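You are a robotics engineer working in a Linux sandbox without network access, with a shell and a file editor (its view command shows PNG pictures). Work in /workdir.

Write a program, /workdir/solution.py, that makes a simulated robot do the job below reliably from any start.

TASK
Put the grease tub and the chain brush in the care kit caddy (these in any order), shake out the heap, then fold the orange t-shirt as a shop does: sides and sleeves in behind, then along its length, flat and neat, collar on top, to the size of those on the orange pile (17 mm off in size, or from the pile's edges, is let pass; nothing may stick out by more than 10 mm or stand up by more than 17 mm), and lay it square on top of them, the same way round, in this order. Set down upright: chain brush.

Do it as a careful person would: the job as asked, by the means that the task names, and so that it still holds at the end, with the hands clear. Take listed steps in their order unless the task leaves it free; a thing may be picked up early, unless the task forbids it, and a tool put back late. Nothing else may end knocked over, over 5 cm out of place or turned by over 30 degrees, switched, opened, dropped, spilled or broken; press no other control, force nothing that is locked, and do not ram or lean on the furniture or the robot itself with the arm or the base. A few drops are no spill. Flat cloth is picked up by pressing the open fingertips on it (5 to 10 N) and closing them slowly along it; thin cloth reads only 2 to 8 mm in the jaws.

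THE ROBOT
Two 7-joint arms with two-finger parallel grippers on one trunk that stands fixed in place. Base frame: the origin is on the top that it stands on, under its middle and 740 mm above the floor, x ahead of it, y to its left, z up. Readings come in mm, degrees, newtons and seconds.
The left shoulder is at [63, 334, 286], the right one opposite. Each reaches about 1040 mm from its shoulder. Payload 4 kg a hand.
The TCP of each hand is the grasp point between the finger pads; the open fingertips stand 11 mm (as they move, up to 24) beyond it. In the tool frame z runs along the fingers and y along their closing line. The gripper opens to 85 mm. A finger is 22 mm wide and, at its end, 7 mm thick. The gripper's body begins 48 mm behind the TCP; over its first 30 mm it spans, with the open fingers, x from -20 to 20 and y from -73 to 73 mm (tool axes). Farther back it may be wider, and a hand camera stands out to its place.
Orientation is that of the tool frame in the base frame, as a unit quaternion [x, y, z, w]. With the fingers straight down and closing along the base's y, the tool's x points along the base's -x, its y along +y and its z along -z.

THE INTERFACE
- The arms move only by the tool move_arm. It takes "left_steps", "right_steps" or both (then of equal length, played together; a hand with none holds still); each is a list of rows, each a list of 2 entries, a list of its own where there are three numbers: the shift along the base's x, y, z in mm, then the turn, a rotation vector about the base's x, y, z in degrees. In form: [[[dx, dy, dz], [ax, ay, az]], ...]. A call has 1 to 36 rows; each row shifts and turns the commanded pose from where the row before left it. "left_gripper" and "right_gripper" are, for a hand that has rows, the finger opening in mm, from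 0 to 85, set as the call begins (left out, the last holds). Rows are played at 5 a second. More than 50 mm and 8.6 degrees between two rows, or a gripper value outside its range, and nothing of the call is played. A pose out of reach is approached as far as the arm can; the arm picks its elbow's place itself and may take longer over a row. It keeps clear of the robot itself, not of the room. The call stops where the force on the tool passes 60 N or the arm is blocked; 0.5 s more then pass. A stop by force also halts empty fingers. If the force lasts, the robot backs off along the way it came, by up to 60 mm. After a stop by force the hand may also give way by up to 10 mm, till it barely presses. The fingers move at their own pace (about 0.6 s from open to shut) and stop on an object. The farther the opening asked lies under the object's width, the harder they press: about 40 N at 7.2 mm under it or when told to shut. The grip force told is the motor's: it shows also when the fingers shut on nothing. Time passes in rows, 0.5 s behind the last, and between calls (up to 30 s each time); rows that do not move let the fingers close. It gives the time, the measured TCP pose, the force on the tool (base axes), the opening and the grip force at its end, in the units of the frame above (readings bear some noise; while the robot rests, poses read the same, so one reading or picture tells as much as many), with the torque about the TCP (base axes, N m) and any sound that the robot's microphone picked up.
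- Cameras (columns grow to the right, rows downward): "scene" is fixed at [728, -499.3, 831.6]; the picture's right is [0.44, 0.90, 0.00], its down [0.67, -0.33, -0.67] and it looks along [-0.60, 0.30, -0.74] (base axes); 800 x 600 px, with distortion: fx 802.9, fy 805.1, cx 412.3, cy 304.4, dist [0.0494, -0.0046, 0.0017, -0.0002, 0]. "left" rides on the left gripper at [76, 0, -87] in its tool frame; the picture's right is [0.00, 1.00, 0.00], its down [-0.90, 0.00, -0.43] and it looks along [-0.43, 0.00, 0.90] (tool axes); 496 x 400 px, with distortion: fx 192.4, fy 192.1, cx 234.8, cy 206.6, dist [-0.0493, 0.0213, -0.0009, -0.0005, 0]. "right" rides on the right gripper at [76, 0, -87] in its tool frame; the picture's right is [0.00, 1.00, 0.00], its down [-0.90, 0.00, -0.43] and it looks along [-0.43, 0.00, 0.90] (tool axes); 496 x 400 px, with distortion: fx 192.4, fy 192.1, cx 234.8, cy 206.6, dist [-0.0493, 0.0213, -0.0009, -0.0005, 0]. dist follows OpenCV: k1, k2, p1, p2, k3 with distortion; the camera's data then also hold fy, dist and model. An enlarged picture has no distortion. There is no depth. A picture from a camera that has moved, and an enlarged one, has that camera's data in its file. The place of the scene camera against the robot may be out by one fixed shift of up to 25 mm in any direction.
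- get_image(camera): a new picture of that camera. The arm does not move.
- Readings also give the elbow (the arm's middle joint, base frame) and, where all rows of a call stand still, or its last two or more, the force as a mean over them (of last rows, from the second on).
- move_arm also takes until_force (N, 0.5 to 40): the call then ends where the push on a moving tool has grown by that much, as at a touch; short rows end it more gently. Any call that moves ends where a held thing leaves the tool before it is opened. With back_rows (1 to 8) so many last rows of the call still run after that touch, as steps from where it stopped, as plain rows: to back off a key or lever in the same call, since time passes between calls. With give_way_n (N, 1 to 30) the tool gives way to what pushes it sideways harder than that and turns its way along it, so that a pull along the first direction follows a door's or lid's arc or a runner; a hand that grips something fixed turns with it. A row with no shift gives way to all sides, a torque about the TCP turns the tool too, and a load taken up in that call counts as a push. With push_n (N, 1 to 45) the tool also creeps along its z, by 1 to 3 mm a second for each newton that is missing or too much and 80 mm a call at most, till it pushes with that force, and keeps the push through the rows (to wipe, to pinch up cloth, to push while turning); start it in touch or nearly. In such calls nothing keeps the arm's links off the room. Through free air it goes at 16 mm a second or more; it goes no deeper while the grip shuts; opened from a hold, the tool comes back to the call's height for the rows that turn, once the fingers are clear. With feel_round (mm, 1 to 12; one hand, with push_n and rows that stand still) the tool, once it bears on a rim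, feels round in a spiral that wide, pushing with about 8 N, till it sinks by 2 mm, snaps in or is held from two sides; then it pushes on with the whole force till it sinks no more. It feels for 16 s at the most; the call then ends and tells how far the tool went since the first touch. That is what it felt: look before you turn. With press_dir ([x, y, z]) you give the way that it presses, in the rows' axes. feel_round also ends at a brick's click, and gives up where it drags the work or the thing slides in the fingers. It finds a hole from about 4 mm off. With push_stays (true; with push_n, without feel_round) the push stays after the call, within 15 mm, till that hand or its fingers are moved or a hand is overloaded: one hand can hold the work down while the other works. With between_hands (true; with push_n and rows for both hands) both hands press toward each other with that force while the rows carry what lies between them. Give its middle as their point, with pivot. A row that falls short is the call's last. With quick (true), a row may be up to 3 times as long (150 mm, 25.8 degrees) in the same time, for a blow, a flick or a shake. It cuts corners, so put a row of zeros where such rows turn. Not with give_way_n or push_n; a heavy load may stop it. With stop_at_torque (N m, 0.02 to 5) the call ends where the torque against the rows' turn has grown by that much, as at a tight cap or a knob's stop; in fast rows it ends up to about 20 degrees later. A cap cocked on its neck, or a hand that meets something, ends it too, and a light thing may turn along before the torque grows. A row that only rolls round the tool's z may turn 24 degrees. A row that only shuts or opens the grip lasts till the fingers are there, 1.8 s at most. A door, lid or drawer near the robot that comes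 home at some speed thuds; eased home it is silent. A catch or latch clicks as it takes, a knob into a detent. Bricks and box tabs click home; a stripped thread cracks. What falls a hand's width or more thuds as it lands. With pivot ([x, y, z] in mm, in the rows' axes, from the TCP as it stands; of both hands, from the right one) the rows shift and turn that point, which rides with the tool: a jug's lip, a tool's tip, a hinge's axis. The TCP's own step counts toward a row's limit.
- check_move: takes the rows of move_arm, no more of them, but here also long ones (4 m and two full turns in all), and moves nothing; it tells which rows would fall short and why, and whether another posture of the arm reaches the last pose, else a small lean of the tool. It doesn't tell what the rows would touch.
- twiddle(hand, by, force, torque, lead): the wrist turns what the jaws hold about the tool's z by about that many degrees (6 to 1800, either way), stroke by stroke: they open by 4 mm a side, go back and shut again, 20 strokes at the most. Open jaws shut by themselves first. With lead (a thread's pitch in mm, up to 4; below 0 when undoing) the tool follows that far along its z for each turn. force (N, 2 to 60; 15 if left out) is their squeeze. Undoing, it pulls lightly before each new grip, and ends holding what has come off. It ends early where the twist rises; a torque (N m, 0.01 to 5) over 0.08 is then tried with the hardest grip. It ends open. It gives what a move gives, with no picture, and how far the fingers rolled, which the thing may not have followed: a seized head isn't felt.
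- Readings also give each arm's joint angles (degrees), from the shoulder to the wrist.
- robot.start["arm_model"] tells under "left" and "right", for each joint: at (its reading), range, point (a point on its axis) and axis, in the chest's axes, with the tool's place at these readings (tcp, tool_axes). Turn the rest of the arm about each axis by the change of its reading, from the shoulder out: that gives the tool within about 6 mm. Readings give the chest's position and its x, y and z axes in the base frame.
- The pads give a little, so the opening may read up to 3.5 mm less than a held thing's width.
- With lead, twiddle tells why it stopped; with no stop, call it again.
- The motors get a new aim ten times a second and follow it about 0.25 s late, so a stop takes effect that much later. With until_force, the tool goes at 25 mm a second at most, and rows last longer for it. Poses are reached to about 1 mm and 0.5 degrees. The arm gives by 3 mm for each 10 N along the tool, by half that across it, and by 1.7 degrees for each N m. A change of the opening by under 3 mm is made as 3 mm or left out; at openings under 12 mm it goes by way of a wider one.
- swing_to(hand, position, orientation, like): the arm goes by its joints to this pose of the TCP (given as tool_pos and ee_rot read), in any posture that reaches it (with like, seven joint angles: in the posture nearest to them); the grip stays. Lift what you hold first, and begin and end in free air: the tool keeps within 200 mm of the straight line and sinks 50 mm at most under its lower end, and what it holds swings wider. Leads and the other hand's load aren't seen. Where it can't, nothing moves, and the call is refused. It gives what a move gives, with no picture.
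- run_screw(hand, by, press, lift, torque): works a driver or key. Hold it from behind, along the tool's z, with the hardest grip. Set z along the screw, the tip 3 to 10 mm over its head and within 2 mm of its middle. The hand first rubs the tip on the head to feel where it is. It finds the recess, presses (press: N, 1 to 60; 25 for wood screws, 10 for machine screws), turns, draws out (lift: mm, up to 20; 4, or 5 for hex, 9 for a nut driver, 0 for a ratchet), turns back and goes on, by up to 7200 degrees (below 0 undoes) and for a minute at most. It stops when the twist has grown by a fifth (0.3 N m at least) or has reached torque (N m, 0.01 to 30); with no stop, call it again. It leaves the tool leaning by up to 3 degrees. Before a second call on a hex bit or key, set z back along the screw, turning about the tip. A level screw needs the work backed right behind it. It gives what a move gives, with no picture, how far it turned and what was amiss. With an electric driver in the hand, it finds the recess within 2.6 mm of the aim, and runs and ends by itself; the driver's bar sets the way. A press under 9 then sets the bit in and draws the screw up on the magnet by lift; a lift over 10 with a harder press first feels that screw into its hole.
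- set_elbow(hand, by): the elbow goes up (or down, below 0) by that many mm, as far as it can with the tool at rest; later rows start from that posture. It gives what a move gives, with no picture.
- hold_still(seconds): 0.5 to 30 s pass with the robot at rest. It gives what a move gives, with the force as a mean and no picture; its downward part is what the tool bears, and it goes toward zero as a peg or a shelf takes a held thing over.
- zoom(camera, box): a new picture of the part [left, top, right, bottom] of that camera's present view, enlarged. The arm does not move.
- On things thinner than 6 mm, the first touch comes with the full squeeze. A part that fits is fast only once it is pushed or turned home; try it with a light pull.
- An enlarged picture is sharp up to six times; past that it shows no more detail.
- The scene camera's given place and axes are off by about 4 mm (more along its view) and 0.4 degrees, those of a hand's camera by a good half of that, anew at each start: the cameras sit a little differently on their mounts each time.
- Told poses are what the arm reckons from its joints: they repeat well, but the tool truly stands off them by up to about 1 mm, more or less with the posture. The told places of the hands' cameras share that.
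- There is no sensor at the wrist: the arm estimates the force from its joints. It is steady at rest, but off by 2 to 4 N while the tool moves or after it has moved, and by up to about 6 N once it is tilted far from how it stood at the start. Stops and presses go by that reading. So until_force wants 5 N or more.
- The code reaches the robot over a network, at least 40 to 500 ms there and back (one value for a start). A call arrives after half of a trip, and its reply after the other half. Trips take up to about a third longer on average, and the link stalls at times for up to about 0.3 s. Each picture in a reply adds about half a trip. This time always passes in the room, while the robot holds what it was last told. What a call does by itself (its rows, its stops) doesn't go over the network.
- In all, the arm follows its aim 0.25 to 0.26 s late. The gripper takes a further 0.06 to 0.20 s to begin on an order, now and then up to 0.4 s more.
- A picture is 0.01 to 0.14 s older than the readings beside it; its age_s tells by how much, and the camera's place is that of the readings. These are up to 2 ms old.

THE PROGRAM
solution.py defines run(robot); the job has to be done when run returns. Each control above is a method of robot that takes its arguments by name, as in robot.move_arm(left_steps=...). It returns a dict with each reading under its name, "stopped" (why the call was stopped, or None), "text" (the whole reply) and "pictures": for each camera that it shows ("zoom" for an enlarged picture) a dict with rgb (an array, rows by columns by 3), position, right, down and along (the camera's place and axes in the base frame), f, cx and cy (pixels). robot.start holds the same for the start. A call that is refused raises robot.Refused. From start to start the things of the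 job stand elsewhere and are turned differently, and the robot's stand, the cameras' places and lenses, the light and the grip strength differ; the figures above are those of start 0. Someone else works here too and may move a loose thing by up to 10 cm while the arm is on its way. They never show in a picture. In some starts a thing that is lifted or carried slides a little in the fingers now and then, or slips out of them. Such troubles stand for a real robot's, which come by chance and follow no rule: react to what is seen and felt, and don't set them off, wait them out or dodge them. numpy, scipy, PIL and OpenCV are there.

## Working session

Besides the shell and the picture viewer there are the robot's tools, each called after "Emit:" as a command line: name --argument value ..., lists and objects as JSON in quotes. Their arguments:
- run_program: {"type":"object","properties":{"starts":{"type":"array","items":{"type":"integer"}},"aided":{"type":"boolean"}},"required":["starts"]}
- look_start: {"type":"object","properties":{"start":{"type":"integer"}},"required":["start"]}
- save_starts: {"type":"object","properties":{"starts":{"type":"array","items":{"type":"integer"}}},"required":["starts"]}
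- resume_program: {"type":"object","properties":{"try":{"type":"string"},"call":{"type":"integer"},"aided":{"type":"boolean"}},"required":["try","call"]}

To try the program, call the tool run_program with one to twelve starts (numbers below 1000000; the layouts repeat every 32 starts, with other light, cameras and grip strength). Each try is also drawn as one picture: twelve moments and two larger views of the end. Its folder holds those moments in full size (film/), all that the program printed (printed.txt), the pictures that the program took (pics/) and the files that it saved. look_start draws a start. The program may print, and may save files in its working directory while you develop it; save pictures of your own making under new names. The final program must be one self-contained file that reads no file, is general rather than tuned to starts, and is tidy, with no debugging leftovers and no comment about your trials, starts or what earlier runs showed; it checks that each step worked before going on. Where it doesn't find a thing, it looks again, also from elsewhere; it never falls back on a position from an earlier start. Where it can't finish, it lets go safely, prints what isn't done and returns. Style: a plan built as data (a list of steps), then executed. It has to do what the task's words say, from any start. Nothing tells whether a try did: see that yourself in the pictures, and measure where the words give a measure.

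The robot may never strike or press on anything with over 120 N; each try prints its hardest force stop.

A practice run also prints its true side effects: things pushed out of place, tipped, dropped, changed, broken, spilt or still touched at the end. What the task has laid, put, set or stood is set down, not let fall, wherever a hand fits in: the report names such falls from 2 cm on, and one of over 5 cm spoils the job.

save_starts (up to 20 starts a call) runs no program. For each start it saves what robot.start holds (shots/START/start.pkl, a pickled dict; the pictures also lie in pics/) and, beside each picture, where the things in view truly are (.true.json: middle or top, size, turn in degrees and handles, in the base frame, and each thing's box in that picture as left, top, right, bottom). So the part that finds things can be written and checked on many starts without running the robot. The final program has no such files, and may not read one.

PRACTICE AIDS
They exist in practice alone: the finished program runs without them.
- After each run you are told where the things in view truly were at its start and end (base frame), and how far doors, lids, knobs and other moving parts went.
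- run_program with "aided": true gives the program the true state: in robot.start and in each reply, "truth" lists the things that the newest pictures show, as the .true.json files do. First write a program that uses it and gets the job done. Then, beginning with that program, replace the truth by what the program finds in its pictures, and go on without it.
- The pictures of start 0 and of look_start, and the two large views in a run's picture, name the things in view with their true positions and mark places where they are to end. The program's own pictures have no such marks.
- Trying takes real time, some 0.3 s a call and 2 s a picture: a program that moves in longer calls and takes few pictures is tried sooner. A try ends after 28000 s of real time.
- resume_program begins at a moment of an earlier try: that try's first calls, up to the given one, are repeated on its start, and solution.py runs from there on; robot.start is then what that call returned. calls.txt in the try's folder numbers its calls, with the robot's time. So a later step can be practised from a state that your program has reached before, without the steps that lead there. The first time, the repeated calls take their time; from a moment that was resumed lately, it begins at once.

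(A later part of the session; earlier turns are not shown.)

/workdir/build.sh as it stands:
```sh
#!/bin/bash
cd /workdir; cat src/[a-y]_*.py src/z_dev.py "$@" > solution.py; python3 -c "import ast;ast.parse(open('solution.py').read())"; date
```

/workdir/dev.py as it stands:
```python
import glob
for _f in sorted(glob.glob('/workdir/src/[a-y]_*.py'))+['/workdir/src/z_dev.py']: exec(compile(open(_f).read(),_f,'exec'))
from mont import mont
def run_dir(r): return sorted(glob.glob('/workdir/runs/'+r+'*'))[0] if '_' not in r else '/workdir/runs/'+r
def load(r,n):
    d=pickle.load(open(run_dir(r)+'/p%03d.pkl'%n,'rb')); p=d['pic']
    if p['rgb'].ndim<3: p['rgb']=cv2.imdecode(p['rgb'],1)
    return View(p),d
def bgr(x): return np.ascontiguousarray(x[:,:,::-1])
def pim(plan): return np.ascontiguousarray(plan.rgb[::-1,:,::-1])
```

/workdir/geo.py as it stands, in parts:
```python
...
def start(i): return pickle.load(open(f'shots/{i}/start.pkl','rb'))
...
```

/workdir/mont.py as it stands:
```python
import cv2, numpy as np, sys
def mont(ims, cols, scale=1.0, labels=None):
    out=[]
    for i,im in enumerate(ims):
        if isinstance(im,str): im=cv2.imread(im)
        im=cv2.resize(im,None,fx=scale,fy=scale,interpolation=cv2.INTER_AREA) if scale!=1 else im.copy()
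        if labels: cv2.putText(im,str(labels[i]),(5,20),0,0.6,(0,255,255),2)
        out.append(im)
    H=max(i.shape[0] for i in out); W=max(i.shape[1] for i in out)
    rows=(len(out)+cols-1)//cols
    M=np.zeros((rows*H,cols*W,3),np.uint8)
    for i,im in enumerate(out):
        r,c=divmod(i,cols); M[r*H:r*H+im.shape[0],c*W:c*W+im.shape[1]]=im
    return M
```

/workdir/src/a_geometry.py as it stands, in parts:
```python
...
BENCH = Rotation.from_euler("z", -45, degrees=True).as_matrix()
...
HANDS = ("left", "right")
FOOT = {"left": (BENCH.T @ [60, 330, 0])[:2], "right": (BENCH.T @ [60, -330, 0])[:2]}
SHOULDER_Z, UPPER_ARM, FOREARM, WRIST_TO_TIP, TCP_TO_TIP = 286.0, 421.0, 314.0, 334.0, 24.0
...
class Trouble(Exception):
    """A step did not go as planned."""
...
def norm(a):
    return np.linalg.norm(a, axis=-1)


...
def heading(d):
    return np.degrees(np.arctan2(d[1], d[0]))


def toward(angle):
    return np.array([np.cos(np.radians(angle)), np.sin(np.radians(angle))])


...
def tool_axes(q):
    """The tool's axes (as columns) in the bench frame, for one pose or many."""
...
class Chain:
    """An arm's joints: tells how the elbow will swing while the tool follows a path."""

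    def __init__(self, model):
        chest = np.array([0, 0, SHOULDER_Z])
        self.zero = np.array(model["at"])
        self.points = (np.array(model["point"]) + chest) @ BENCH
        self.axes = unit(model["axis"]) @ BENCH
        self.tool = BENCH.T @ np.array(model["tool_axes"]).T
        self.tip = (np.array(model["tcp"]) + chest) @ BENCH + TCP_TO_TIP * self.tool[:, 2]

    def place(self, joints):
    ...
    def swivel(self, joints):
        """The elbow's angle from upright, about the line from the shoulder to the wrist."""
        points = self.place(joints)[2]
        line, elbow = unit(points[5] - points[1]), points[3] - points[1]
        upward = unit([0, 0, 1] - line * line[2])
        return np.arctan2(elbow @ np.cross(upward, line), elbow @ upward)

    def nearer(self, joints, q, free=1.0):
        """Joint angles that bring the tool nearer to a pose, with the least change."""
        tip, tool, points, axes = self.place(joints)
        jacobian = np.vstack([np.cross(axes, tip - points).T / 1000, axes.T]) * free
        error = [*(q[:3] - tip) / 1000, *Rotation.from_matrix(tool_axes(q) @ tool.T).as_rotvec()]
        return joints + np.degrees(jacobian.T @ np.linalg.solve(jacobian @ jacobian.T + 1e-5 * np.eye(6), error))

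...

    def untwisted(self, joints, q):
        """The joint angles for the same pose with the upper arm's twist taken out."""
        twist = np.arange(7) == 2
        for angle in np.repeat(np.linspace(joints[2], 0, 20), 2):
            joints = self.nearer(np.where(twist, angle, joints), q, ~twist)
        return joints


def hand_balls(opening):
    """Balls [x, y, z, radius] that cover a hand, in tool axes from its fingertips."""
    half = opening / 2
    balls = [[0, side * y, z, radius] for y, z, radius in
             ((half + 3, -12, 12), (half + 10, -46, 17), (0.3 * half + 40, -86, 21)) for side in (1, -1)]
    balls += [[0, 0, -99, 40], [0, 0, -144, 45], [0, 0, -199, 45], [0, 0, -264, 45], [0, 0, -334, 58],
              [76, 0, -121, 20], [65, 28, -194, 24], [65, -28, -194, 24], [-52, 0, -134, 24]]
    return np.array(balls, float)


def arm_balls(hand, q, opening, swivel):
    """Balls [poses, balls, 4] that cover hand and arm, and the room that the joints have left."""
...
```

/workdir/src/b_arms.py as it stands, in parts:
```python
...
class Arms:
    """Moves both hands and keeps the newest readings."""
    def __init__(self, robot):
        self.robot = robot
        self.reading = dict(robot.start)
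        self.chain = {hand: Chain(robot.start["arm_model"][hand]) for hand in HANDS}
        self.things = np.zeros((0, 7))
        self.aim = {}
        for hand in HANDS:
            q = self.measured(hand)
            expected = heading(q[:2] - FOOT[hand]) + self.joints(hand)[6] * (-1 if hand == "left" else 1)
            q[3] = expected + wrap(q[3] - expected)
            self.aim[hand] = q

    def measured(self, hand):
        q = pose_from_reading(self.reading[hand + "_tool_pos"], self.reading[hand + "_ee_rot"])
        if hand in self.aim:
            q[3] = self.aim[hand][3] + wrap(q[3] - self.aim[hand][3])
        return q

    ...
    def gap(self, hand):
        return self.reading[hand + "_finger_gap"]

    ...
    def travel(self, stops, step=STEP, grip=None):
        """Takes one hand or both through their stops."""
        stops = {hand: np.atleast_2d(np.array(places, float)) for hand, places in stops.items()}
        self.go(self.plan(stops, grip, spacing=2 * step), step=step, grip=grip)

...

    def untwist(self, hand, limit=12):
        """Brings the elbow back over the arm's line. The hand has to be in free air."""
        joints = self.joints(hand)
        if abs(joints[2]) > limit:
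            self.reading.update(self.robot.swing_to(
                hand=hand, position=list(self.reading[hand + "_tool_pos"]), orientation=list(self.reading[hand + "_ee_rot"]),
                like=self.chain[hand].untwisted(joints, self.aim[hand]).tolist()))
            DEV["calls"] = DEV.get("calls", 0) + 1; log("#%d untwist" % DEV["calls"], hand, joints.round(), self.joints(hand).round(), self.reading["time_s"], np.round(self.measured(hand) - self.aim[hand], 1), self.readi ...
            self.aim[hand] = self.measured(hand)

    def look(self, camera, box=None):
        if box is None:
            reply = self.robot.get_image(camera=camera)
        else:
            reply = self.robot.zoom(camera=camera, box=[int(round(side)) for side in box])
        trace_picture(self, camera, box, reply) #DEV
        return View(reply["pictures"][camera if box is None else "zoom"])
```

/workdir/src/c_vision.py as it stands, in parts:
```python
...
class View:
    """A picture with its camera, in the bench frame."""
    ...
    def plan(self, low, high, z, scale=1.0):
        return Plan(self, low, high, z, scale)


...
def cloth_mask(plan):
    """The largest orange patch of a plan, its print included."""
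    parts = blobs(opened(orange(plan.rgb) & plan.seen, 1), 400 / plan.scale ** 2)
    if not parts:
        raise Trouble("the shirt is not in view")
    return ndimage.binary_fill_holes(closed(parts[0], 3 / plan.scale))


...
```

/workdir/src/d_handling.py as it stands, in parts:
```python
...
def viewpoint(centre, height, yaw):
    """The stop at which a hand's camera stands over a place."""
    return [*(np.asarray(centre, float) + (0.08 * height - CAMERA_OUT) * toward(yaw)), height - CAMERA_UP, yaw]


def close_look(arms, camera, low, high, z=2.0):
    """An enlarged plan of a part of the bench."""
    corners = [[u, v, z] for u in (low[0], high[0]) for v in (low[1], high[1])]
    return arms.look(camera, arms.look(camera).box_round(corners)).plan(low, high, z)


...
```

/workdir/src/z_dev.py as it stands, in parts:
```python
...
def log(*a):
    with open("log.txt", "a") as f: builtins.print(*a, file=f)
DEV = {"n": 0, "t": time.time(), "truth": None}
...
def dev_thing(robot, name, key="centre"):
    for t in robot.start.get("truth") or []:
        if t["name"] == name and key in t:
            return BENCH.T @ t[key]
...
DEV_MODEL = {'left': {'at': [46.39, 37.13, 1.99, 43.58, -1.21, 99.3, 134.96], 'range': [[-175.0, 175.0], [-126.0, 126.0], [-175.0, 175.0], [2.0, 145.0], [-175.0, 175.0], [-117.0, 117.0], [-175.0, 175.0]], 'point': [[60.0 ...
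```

View /workdir/v/a.png

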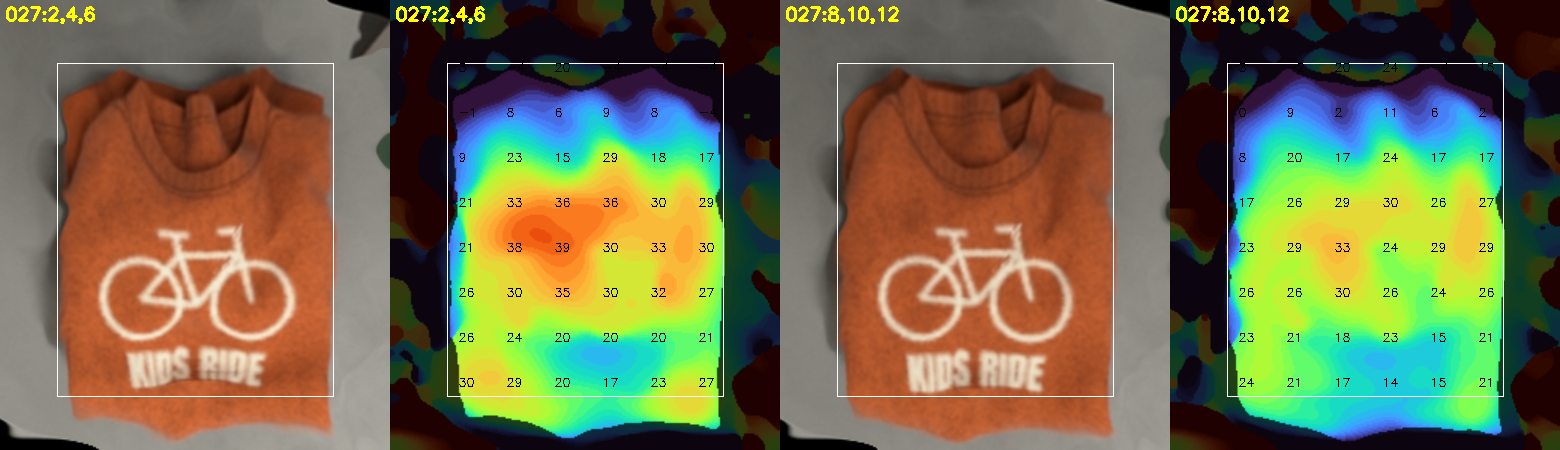

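```bash
cd /workdir && python3 - <<'EOF'
from dev import *
ims=[];lab=[]
for s in (0,1,5,8,13,21,29,30):
    st=pickle.load(open('shots/%d/start.pkl'%s,'rb'))
    v=View(st['pictures']['scene'])
    ims.append(pim(v.plan((280,-270),(760,200),25,1.15))); lab.append(str(s))
cv2.imwrite('v/a.png',mont(ims,4,1,lab))
import json
for s in range(32):
    T=json.load(open(glob.glob('shots/%d/pics/*scene.true.json'%s)[0]))
    T=T if isinstance(T,list) else T.get('things',T)
    o=[]
    for t in T:
        if t['name'] in('grease tub','chain brush','care kit caddy') : 
            k='centre' if 'centre' in t else 'top'
            o.append((t['name'][:7],(BENCH.T@t[k]).round().astype(int).tolist(),t.get('yaw',0)+45))
    print(s,sorted(o))
print([t for t in T if t['name'] in('grease tub','chain brush','care kit caddy')])
EOF
```

```text
0 [('care ki', [498, -119, 4], 0.0), ('care ki', [498, -75, 11], 0.0), ('chain b', [353, -95, 18], -5.0), ('grease ', [352, -7, 19], -8.0)]
1 [('care ki', [648, -118, 4], 0.0), ('care ki', [648, -75, 11], 0.0), ('chain b', [509, -91, 18], -15.0), ('grease ', [504, -4, 19], -10.0)]
2 [('care ki', [548, -118, 4], 0.0), ('care ki', [548, -76, 11], 0.0), ('chain b', [386, -86, 18], -8.0), ('grease ', [419, -11, 19], -1.0)]
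3 [('care ki', [498, -119, 4], 0.0), ('care ki', [498, -75, 11], 0.0), ('chain b', [363, -93, 18], 2.0), ('grease ', [367, -19, 19], 5.0)]
4 [('care ki', [548, -118, 4], 0.0), ('care ki', [548, -76, 11], 0.0), ('chain b', [394, -97, 18], -2.0), ('grease ', [414, -12, 19], 7.0)]
5 [('care ki', [548, -118, 4], 0.0), ('care ki', [548, -74, 11], 0.0), ('chain b', [425, -91, 18], 2.0), ('grease ', [403, -14, 19], 0.0)]
6 [('care ki', [548, -118, 4], 0.0), ('care ki', [548, -76, 11], 0.0), ('chain b', [417, -85, 18], -16.0), ('grease ', [401, -8, 19], 23.0)]
7 [('care ki', [548, -118, 4], 0.0), ('care ki', [548, -74, 11], 0.0), ('chain b', [413, -82, 18], -1.0), ('grease ', [404, -12, 19], -5.0)]
8 [('care ki', [598, -119, 4], 0.0), ('care ki', [598, -75, 11], 0.0), ('chain b', [462, -94, 18], 6.0), ('grease ', [440, -13, 19], 1.0)]
9 [('care ki', [548, -118, 4], 0.0), ('care ki', [548, -76, 11], 0.0), ('chain b', [398, -93, 18], -12.0), ('grease ', [409, -6, 19], 18.0)]
10 [('care ki', [648, -118, 4], 0.0), ('care ki', [648, -75, 11], 0.0), ('chain b', [489, -81, 18], -3.0), ('grease ', [516, -6, 19], 17.0)]
11 [('care ki', [548, -118, 4], 0.0), ('care ki', [548, -74, 11], 0.0), ('chain b', [411, -87, 18], 4.0), ('grease ', [409, -18, 19], 7.0)]
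12 [('care ki', [548, -118, 4], 0.0), ('care ki', [548, -74, 11], 0.0), ('chain b', [379, -81, 18], 5.0), ('grease ', [400, -10, 19], 89.0)]
13 [('care ki', [548, -118, 4], 0.0), ('care ki', [548, -74, 11], 0.0), ('chain b', [426, -88, 18], 2.0), ('grease ', [406, -18, 19], -10.0)]
14 [('care ki', [548, -118, 4], 0.0), ('care ki', [548, -74, 11], 0.0), ('chain b', [384, -76, 18], 4.0), ('grease ', [401, -6, 19], 4.0)]
15 [('care ki', [548, -118, 4], 0.0), ('care ki', [548, -74, 11], 0.0), ('chain b', [396, -89, 18], -7.0), ('grease ', [422, -19, 19], 2.0)]
16 [('care ki', [498, -119, 4], 0.0), ('care ki', [498, -75, 11], 0.0), ('chain b', [354, -78, 18], -13.0), ('grease ', [360, -5, 19], -8.0)]
17 [('care ki', [648, -119, 4], 0.0), ('care ki', [648, -75, 11], 0.0), ('chain b', [509, -95, 18], -27.0), ('grease ', [513, -10, 19], -45.0)]
18 [('care ki', [598, -119, 4], 0.0), ('care ki', [598, -75, 11], 0.0), ('chain b', [446, -77, 18], -2.0), ('grease ', [465, -8, 19], 5.0)]
19 [('care ki', [548, -118, 4], 0.0), ('care ki', [548, -76, 11], 0.0), ('chain b', [412, -82, 18], -8.0), ('grease ', [400, -8, 19], -115.0)]
20 [('care ki', [548, -118, 4], 0.0), ('care ki', [548, -76, 11], 0.0), ('chain b', [396, -88, 18], 1.0), ('grease ', [387, -21, 19], 0.0)]
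21 [('care ki', [548, -118, 4], 0.0), ('care ki', [548, -76, 11], 0.0), ('chain b', [398, -88, 18], -14.0), ('grease ', [397, -10, 19], -3.0)]
22 [('care ki', [548, -118, 4], 0.0), ('care ki', [548, -74, 11], 0.0), ('chain b', [383, -77, 18], 3.0), ('grease ', [411, -8, 19], 3.0)]
23 [('care ki', [548, -118, 4], 0.0), ('care ki', [548, -76, 11], 0.0), ('chain b', [395, -88, 18], 1.0), ('grease ', [392, -12, 19], -8.0)]
24 [('care ki', [548, -118, 4], 0.0), ('care ki', [548, -76, 11], 0.0), ('chain b', [427, -85, 18], -7.0), ('grease ', [406, -7, 19], 4.0)]
25 [('care ki', [548, -118, 4], 0.0), ('care ki', [548, -74, 11], 0.0), ('chain b', [406, -86, 18], 11.0), ('grease ', [407, -18, 19], -5.0)]
26 [('care ki', [548, -118, 4], 0.0), ('care ki', [548, -76, 11], 0.0), ('chain b', [404, -96, 18], 1.0), ('grease ', [413, -21, 19], -5.0)]
27 [('care ki', [648, -119, 4], 0.0), ('care ki', [648, -75, 11], 0.0), ('chain b', [508, -87, 18], -24.0), ('grease ', [503, -7, 19], 1.0)]
28 [('care ki', [548, -118, 4], 0.0), ('care ki', [548, -76, 11], 0.0), ('chain b', [410, -88, 18], 192.0), ('grease ', [406, -14, 19], -118.0)]
29 [('care ki', [548, -118, 4], 0.0), ('care ki', [548, -76, 11], 0.0), ('chain b', [383, -92, 18], -76.0), ('grease ', [416, -13, 19], 4.0)]
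30 [('care ki', [548, -118, 4], 0.0), ('care ki', [548, -74, 11], 0.0), ('chain b', [385, -95, 18], 4.0), ('grease ', [401, -15, 19], -36.0)]
31 [('care ki', [548, -118, 4], 0.0), ('care ki', [548, -76, 11], 0.0), ('chain b', [415, -83, 18], 7.0), ('grease ', [417, -6, 19], 1.0)]
[{'name': 'grease tub', 'centre': [291.0, -299.0, 19.0], 'size': [40.0, 40.0, 38.0], 'yaw': -44.0, 'tilt': 0, 'foot_top_z': [0.0, 38.0], 'box': [364, 398, 402, 448]}, {'name': 'care kit caddy', 'top': [304.0, -471.0, 4.0], 'size': [170.0, 170.0], 'yaw': -45.0}, {'name': 'chain brush', 'centre': [235.0, -352.0, 18.0], 'size': [20.0, 60.0, 36.0], 'yaw': -38.0, 'tilt': 0, 'foot_top_z': [0.0, 36.0], 'box': [292, 385, 348, 427]}, {'name': 'care kit caddy', 'centre': [334.0, -441.0, 11.0], 'size': [180.0, 268.0, 22.0], 'yaw': -45.0, 'tilt': 0, 'foot_top_z': [0.0, 22.0], 'box': [99, 401, 425, 618]}]
```

View /workdir/v/a.png

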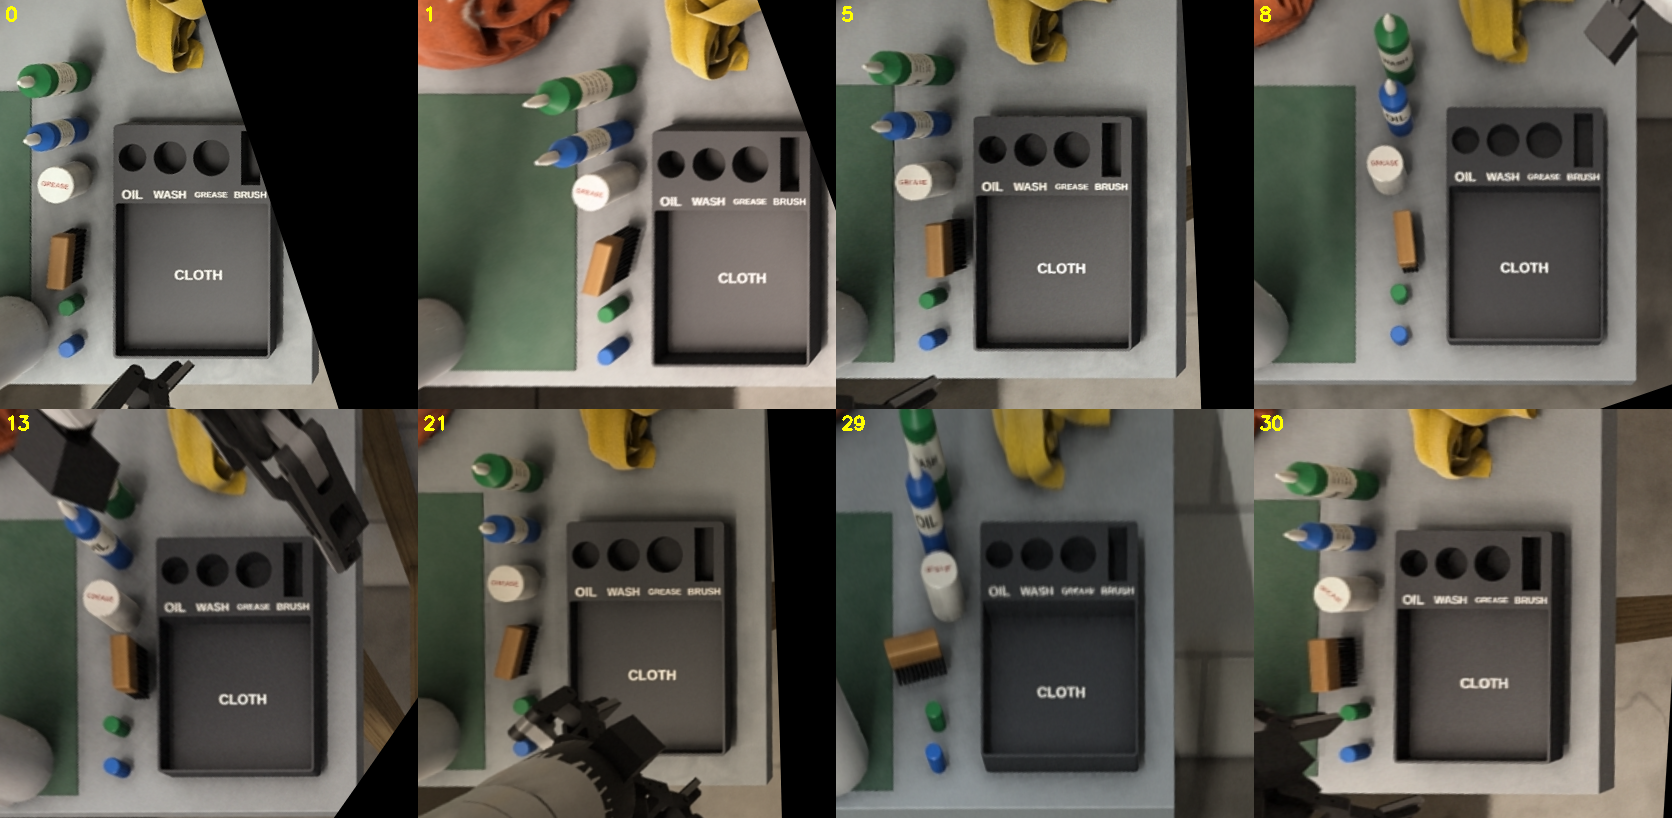

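View /workdir/start0/pics/000_scene.png

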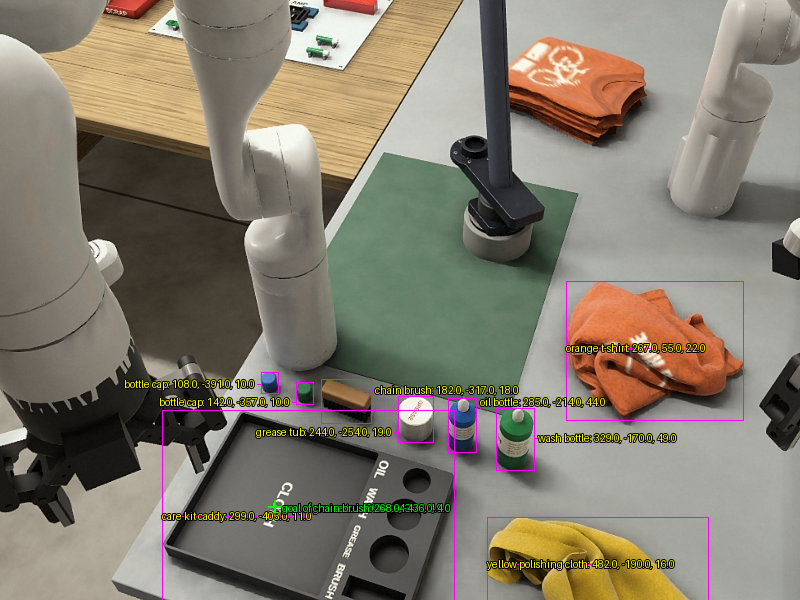

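```bash
cd /workdir && python3 - <<'EOF'
s=open('src/a_geometry.py').read()
a=s.index("    def untwisted(self"); b=s.index("def hand_balls")
s=s[:a]+'''    def posture(self, q):
        """The joint angles for a pose in which the elbow stands over the arm's line."""
        wrist = q[:3] - WRIST_TO_TIP * tool_axes(q)[:, 2] - [*FOOT[self.hand], SHOULDER_Z]
        span, outward, sense = norm(wrist), heading(wrist), -1 if self.hand == "left" else 1
        bend = np.degrees(np.arccos(np.clip((span ** 2 - UPPER_ARM ** 2 - FOREARM ** 2) / (2 * UPPER_ARM * FOREARM), -1, 1)))
        lift = np.degrees(np.arccos(wrist[2] / span)) - heading([UPPER_ARM, 0] + FOREARM * toward(bend))
        turn = sense * (outward - 45)
        reached = np.clip(turn, -165, 165)
        joints = np.array([reached, lift, reached - turn, bend, 0, 180 - lift - bend, sense * (q[3] - outward)])
        for _ in range(5):
            joints = self.nearer(joints, q, np.arange(7) != 2)
        return joints


'''+s[b:]
s=s.replace('''    def __init__(self, model):
        chest = np.array([0, 0, SHOULDER_Z])
''','''    def __init__(self, hand, model):
        chest = np.array([0, 0, SHOULDER_Z])
        self.hand = hand
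''')
open('src/a_geometry.py','w').write(s)
s=open('src/b_arms.py').read()
s=s.replace('Chain(robot.start','Chain(hand, robot.start')
a=s.index("    def untwist(self"); b=s.index("    def look(self")
s=s[:a]+'''    def swing(self, hand, q):
        """Moves an arm by its joints to a pose in free air, with the elbow over the arm's line."""
        axes = BENCH @ tool_axes(q)
        joints = self.joints(hand) #DEV
        reply = self.robot.swing_to(hand=hand, position=(BENCH @ q[:3] - TCP_TO_TIP * axes[:, 2]).tolist(),
                                    orientation=Rotation.from_matrix(axes).as_quat().tolist(),
                                    like=self.chain[hand].posture(q).tolist())
        self.reading.update(reply)
        self.aim[hand] = np.array(q, float)
        DEV["calls"] = DEV.get("calls", 0) + 1; log("#%d swing" % DEV["calls"], hand, joints.round(), self.joints(hand).round(), self.reading["time_s"], np.round(self.measured(hand) - q, 1), reply["stopped"] or "", "gap", self.gap(hand)) #DEV
        self.aim[hand] = self.measured(hand)
        if reply["stopped"]:
            raise Trouble(reply["stopped"])

    def untwist(self, hand, limit=15):
        if abs(np.degrees(self.chain[hand].swivel(self.joints(hand)))) > limit or abs(self.joints(hand)[2]) > 2 * limit:
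            self.swing(hand, self.aim[hand])

'''+s[b:]
open('src/b_arms.py','w').write(s)
EOF
python3 - <<'EOF'
from dev import *
rng=np.random.default_rng(0)
for hand in HANDS:
    ch=Chain(hand,DEV_MODEL[hand]); worst=0
    for i in range(400):
        a=rng.uniform(-135,40) if hand=='left' else rng.uniform(-20,140); xy=FOOT[hand]+rng.uniform(170,550)*toward(a)
        q=np.array([*xy,rng.uniform(100,450),a+rng.uniform(-140,140),*rng.uniform(-12,12,2)])
        if arm_balls(hand,q,40,0)[1][0]<5: continue
        j=ch.posture(q); tip,tool,_,_=ch.place(j); e=norm(tip-q[:3])+np.abs(tool-tool_axes(q)).max()*100
        if e>1 or abs(np.degrees(ch.swivel(j)))>10: print(hand,q.round(),j.round(),e.round(1),np.degrees(ch.swivel(j)).round())
EOF
cat > ex9.py <<'EOF'


def run(robot):
    arms = Arms(robot)
    gate = lambda a, yaw: np.array([*(FOOT["left"] + 235 * toward(a)), 385, a + yaw, 0, 0])
    arms.travel({"left": gate(-20, -60)[:4], "right": viewpoint((490, -40), 470, 90)}, grip=60)
    arms.untwist("right")
    close_look(arms, "right", (250, -250), (760, 180), 30)
    arms.swing("left", gate(-100, -20))
    arms.travel({"left": viewpoint((-270, -30), 480, -120)})
    plan = arms.look("left").plan((-560, -245), (-40, 220), 52)
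    centre = plan.grid[cloth_mask(plan)].mean(0)
    arms.travel({"left": viewpoint(centre, 420, -120)})
    close_look(arms, "left", centre - 150, centre + 150, 52)
    for name in ("grease tub", "chain brush"):
        p = dev_thing(robot, name)
        if p is not None:
            arms.travel({"right": viewpoint(p[:2], 300, 90)})
            close_look(arms, "right", p[:2] - 120, p[:2] + 120, 37)
EOF
./build.sh ex9.py
```

```text
left [-296.  109.  404.  -85.   -0.   -8.] [154. -21. -11. 101.  -0.  93. -35.] 0.0 -13.0
left [-271.   93.  287. -207.    7.  -11.] [154. -20. -17. 122.   7.  72.  80.] 0.0 -13.0
left [-534. -148.  386. -234.    8.   -6.] [175.  38. -15.  36.  20. 109.  98.] 0.0 13.0
left [-341.  111.  383. -179.    1.  -11.] [144. -20. -27. 102.  -2.  88.  54.] 0.0 -24.0
left [-511.  -54.  319.   -9.   10.   -2.] [ 173.   27.  -20.   67.   16.   95. -138.] 0.0 12.0
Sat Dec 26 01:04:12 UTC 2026
```

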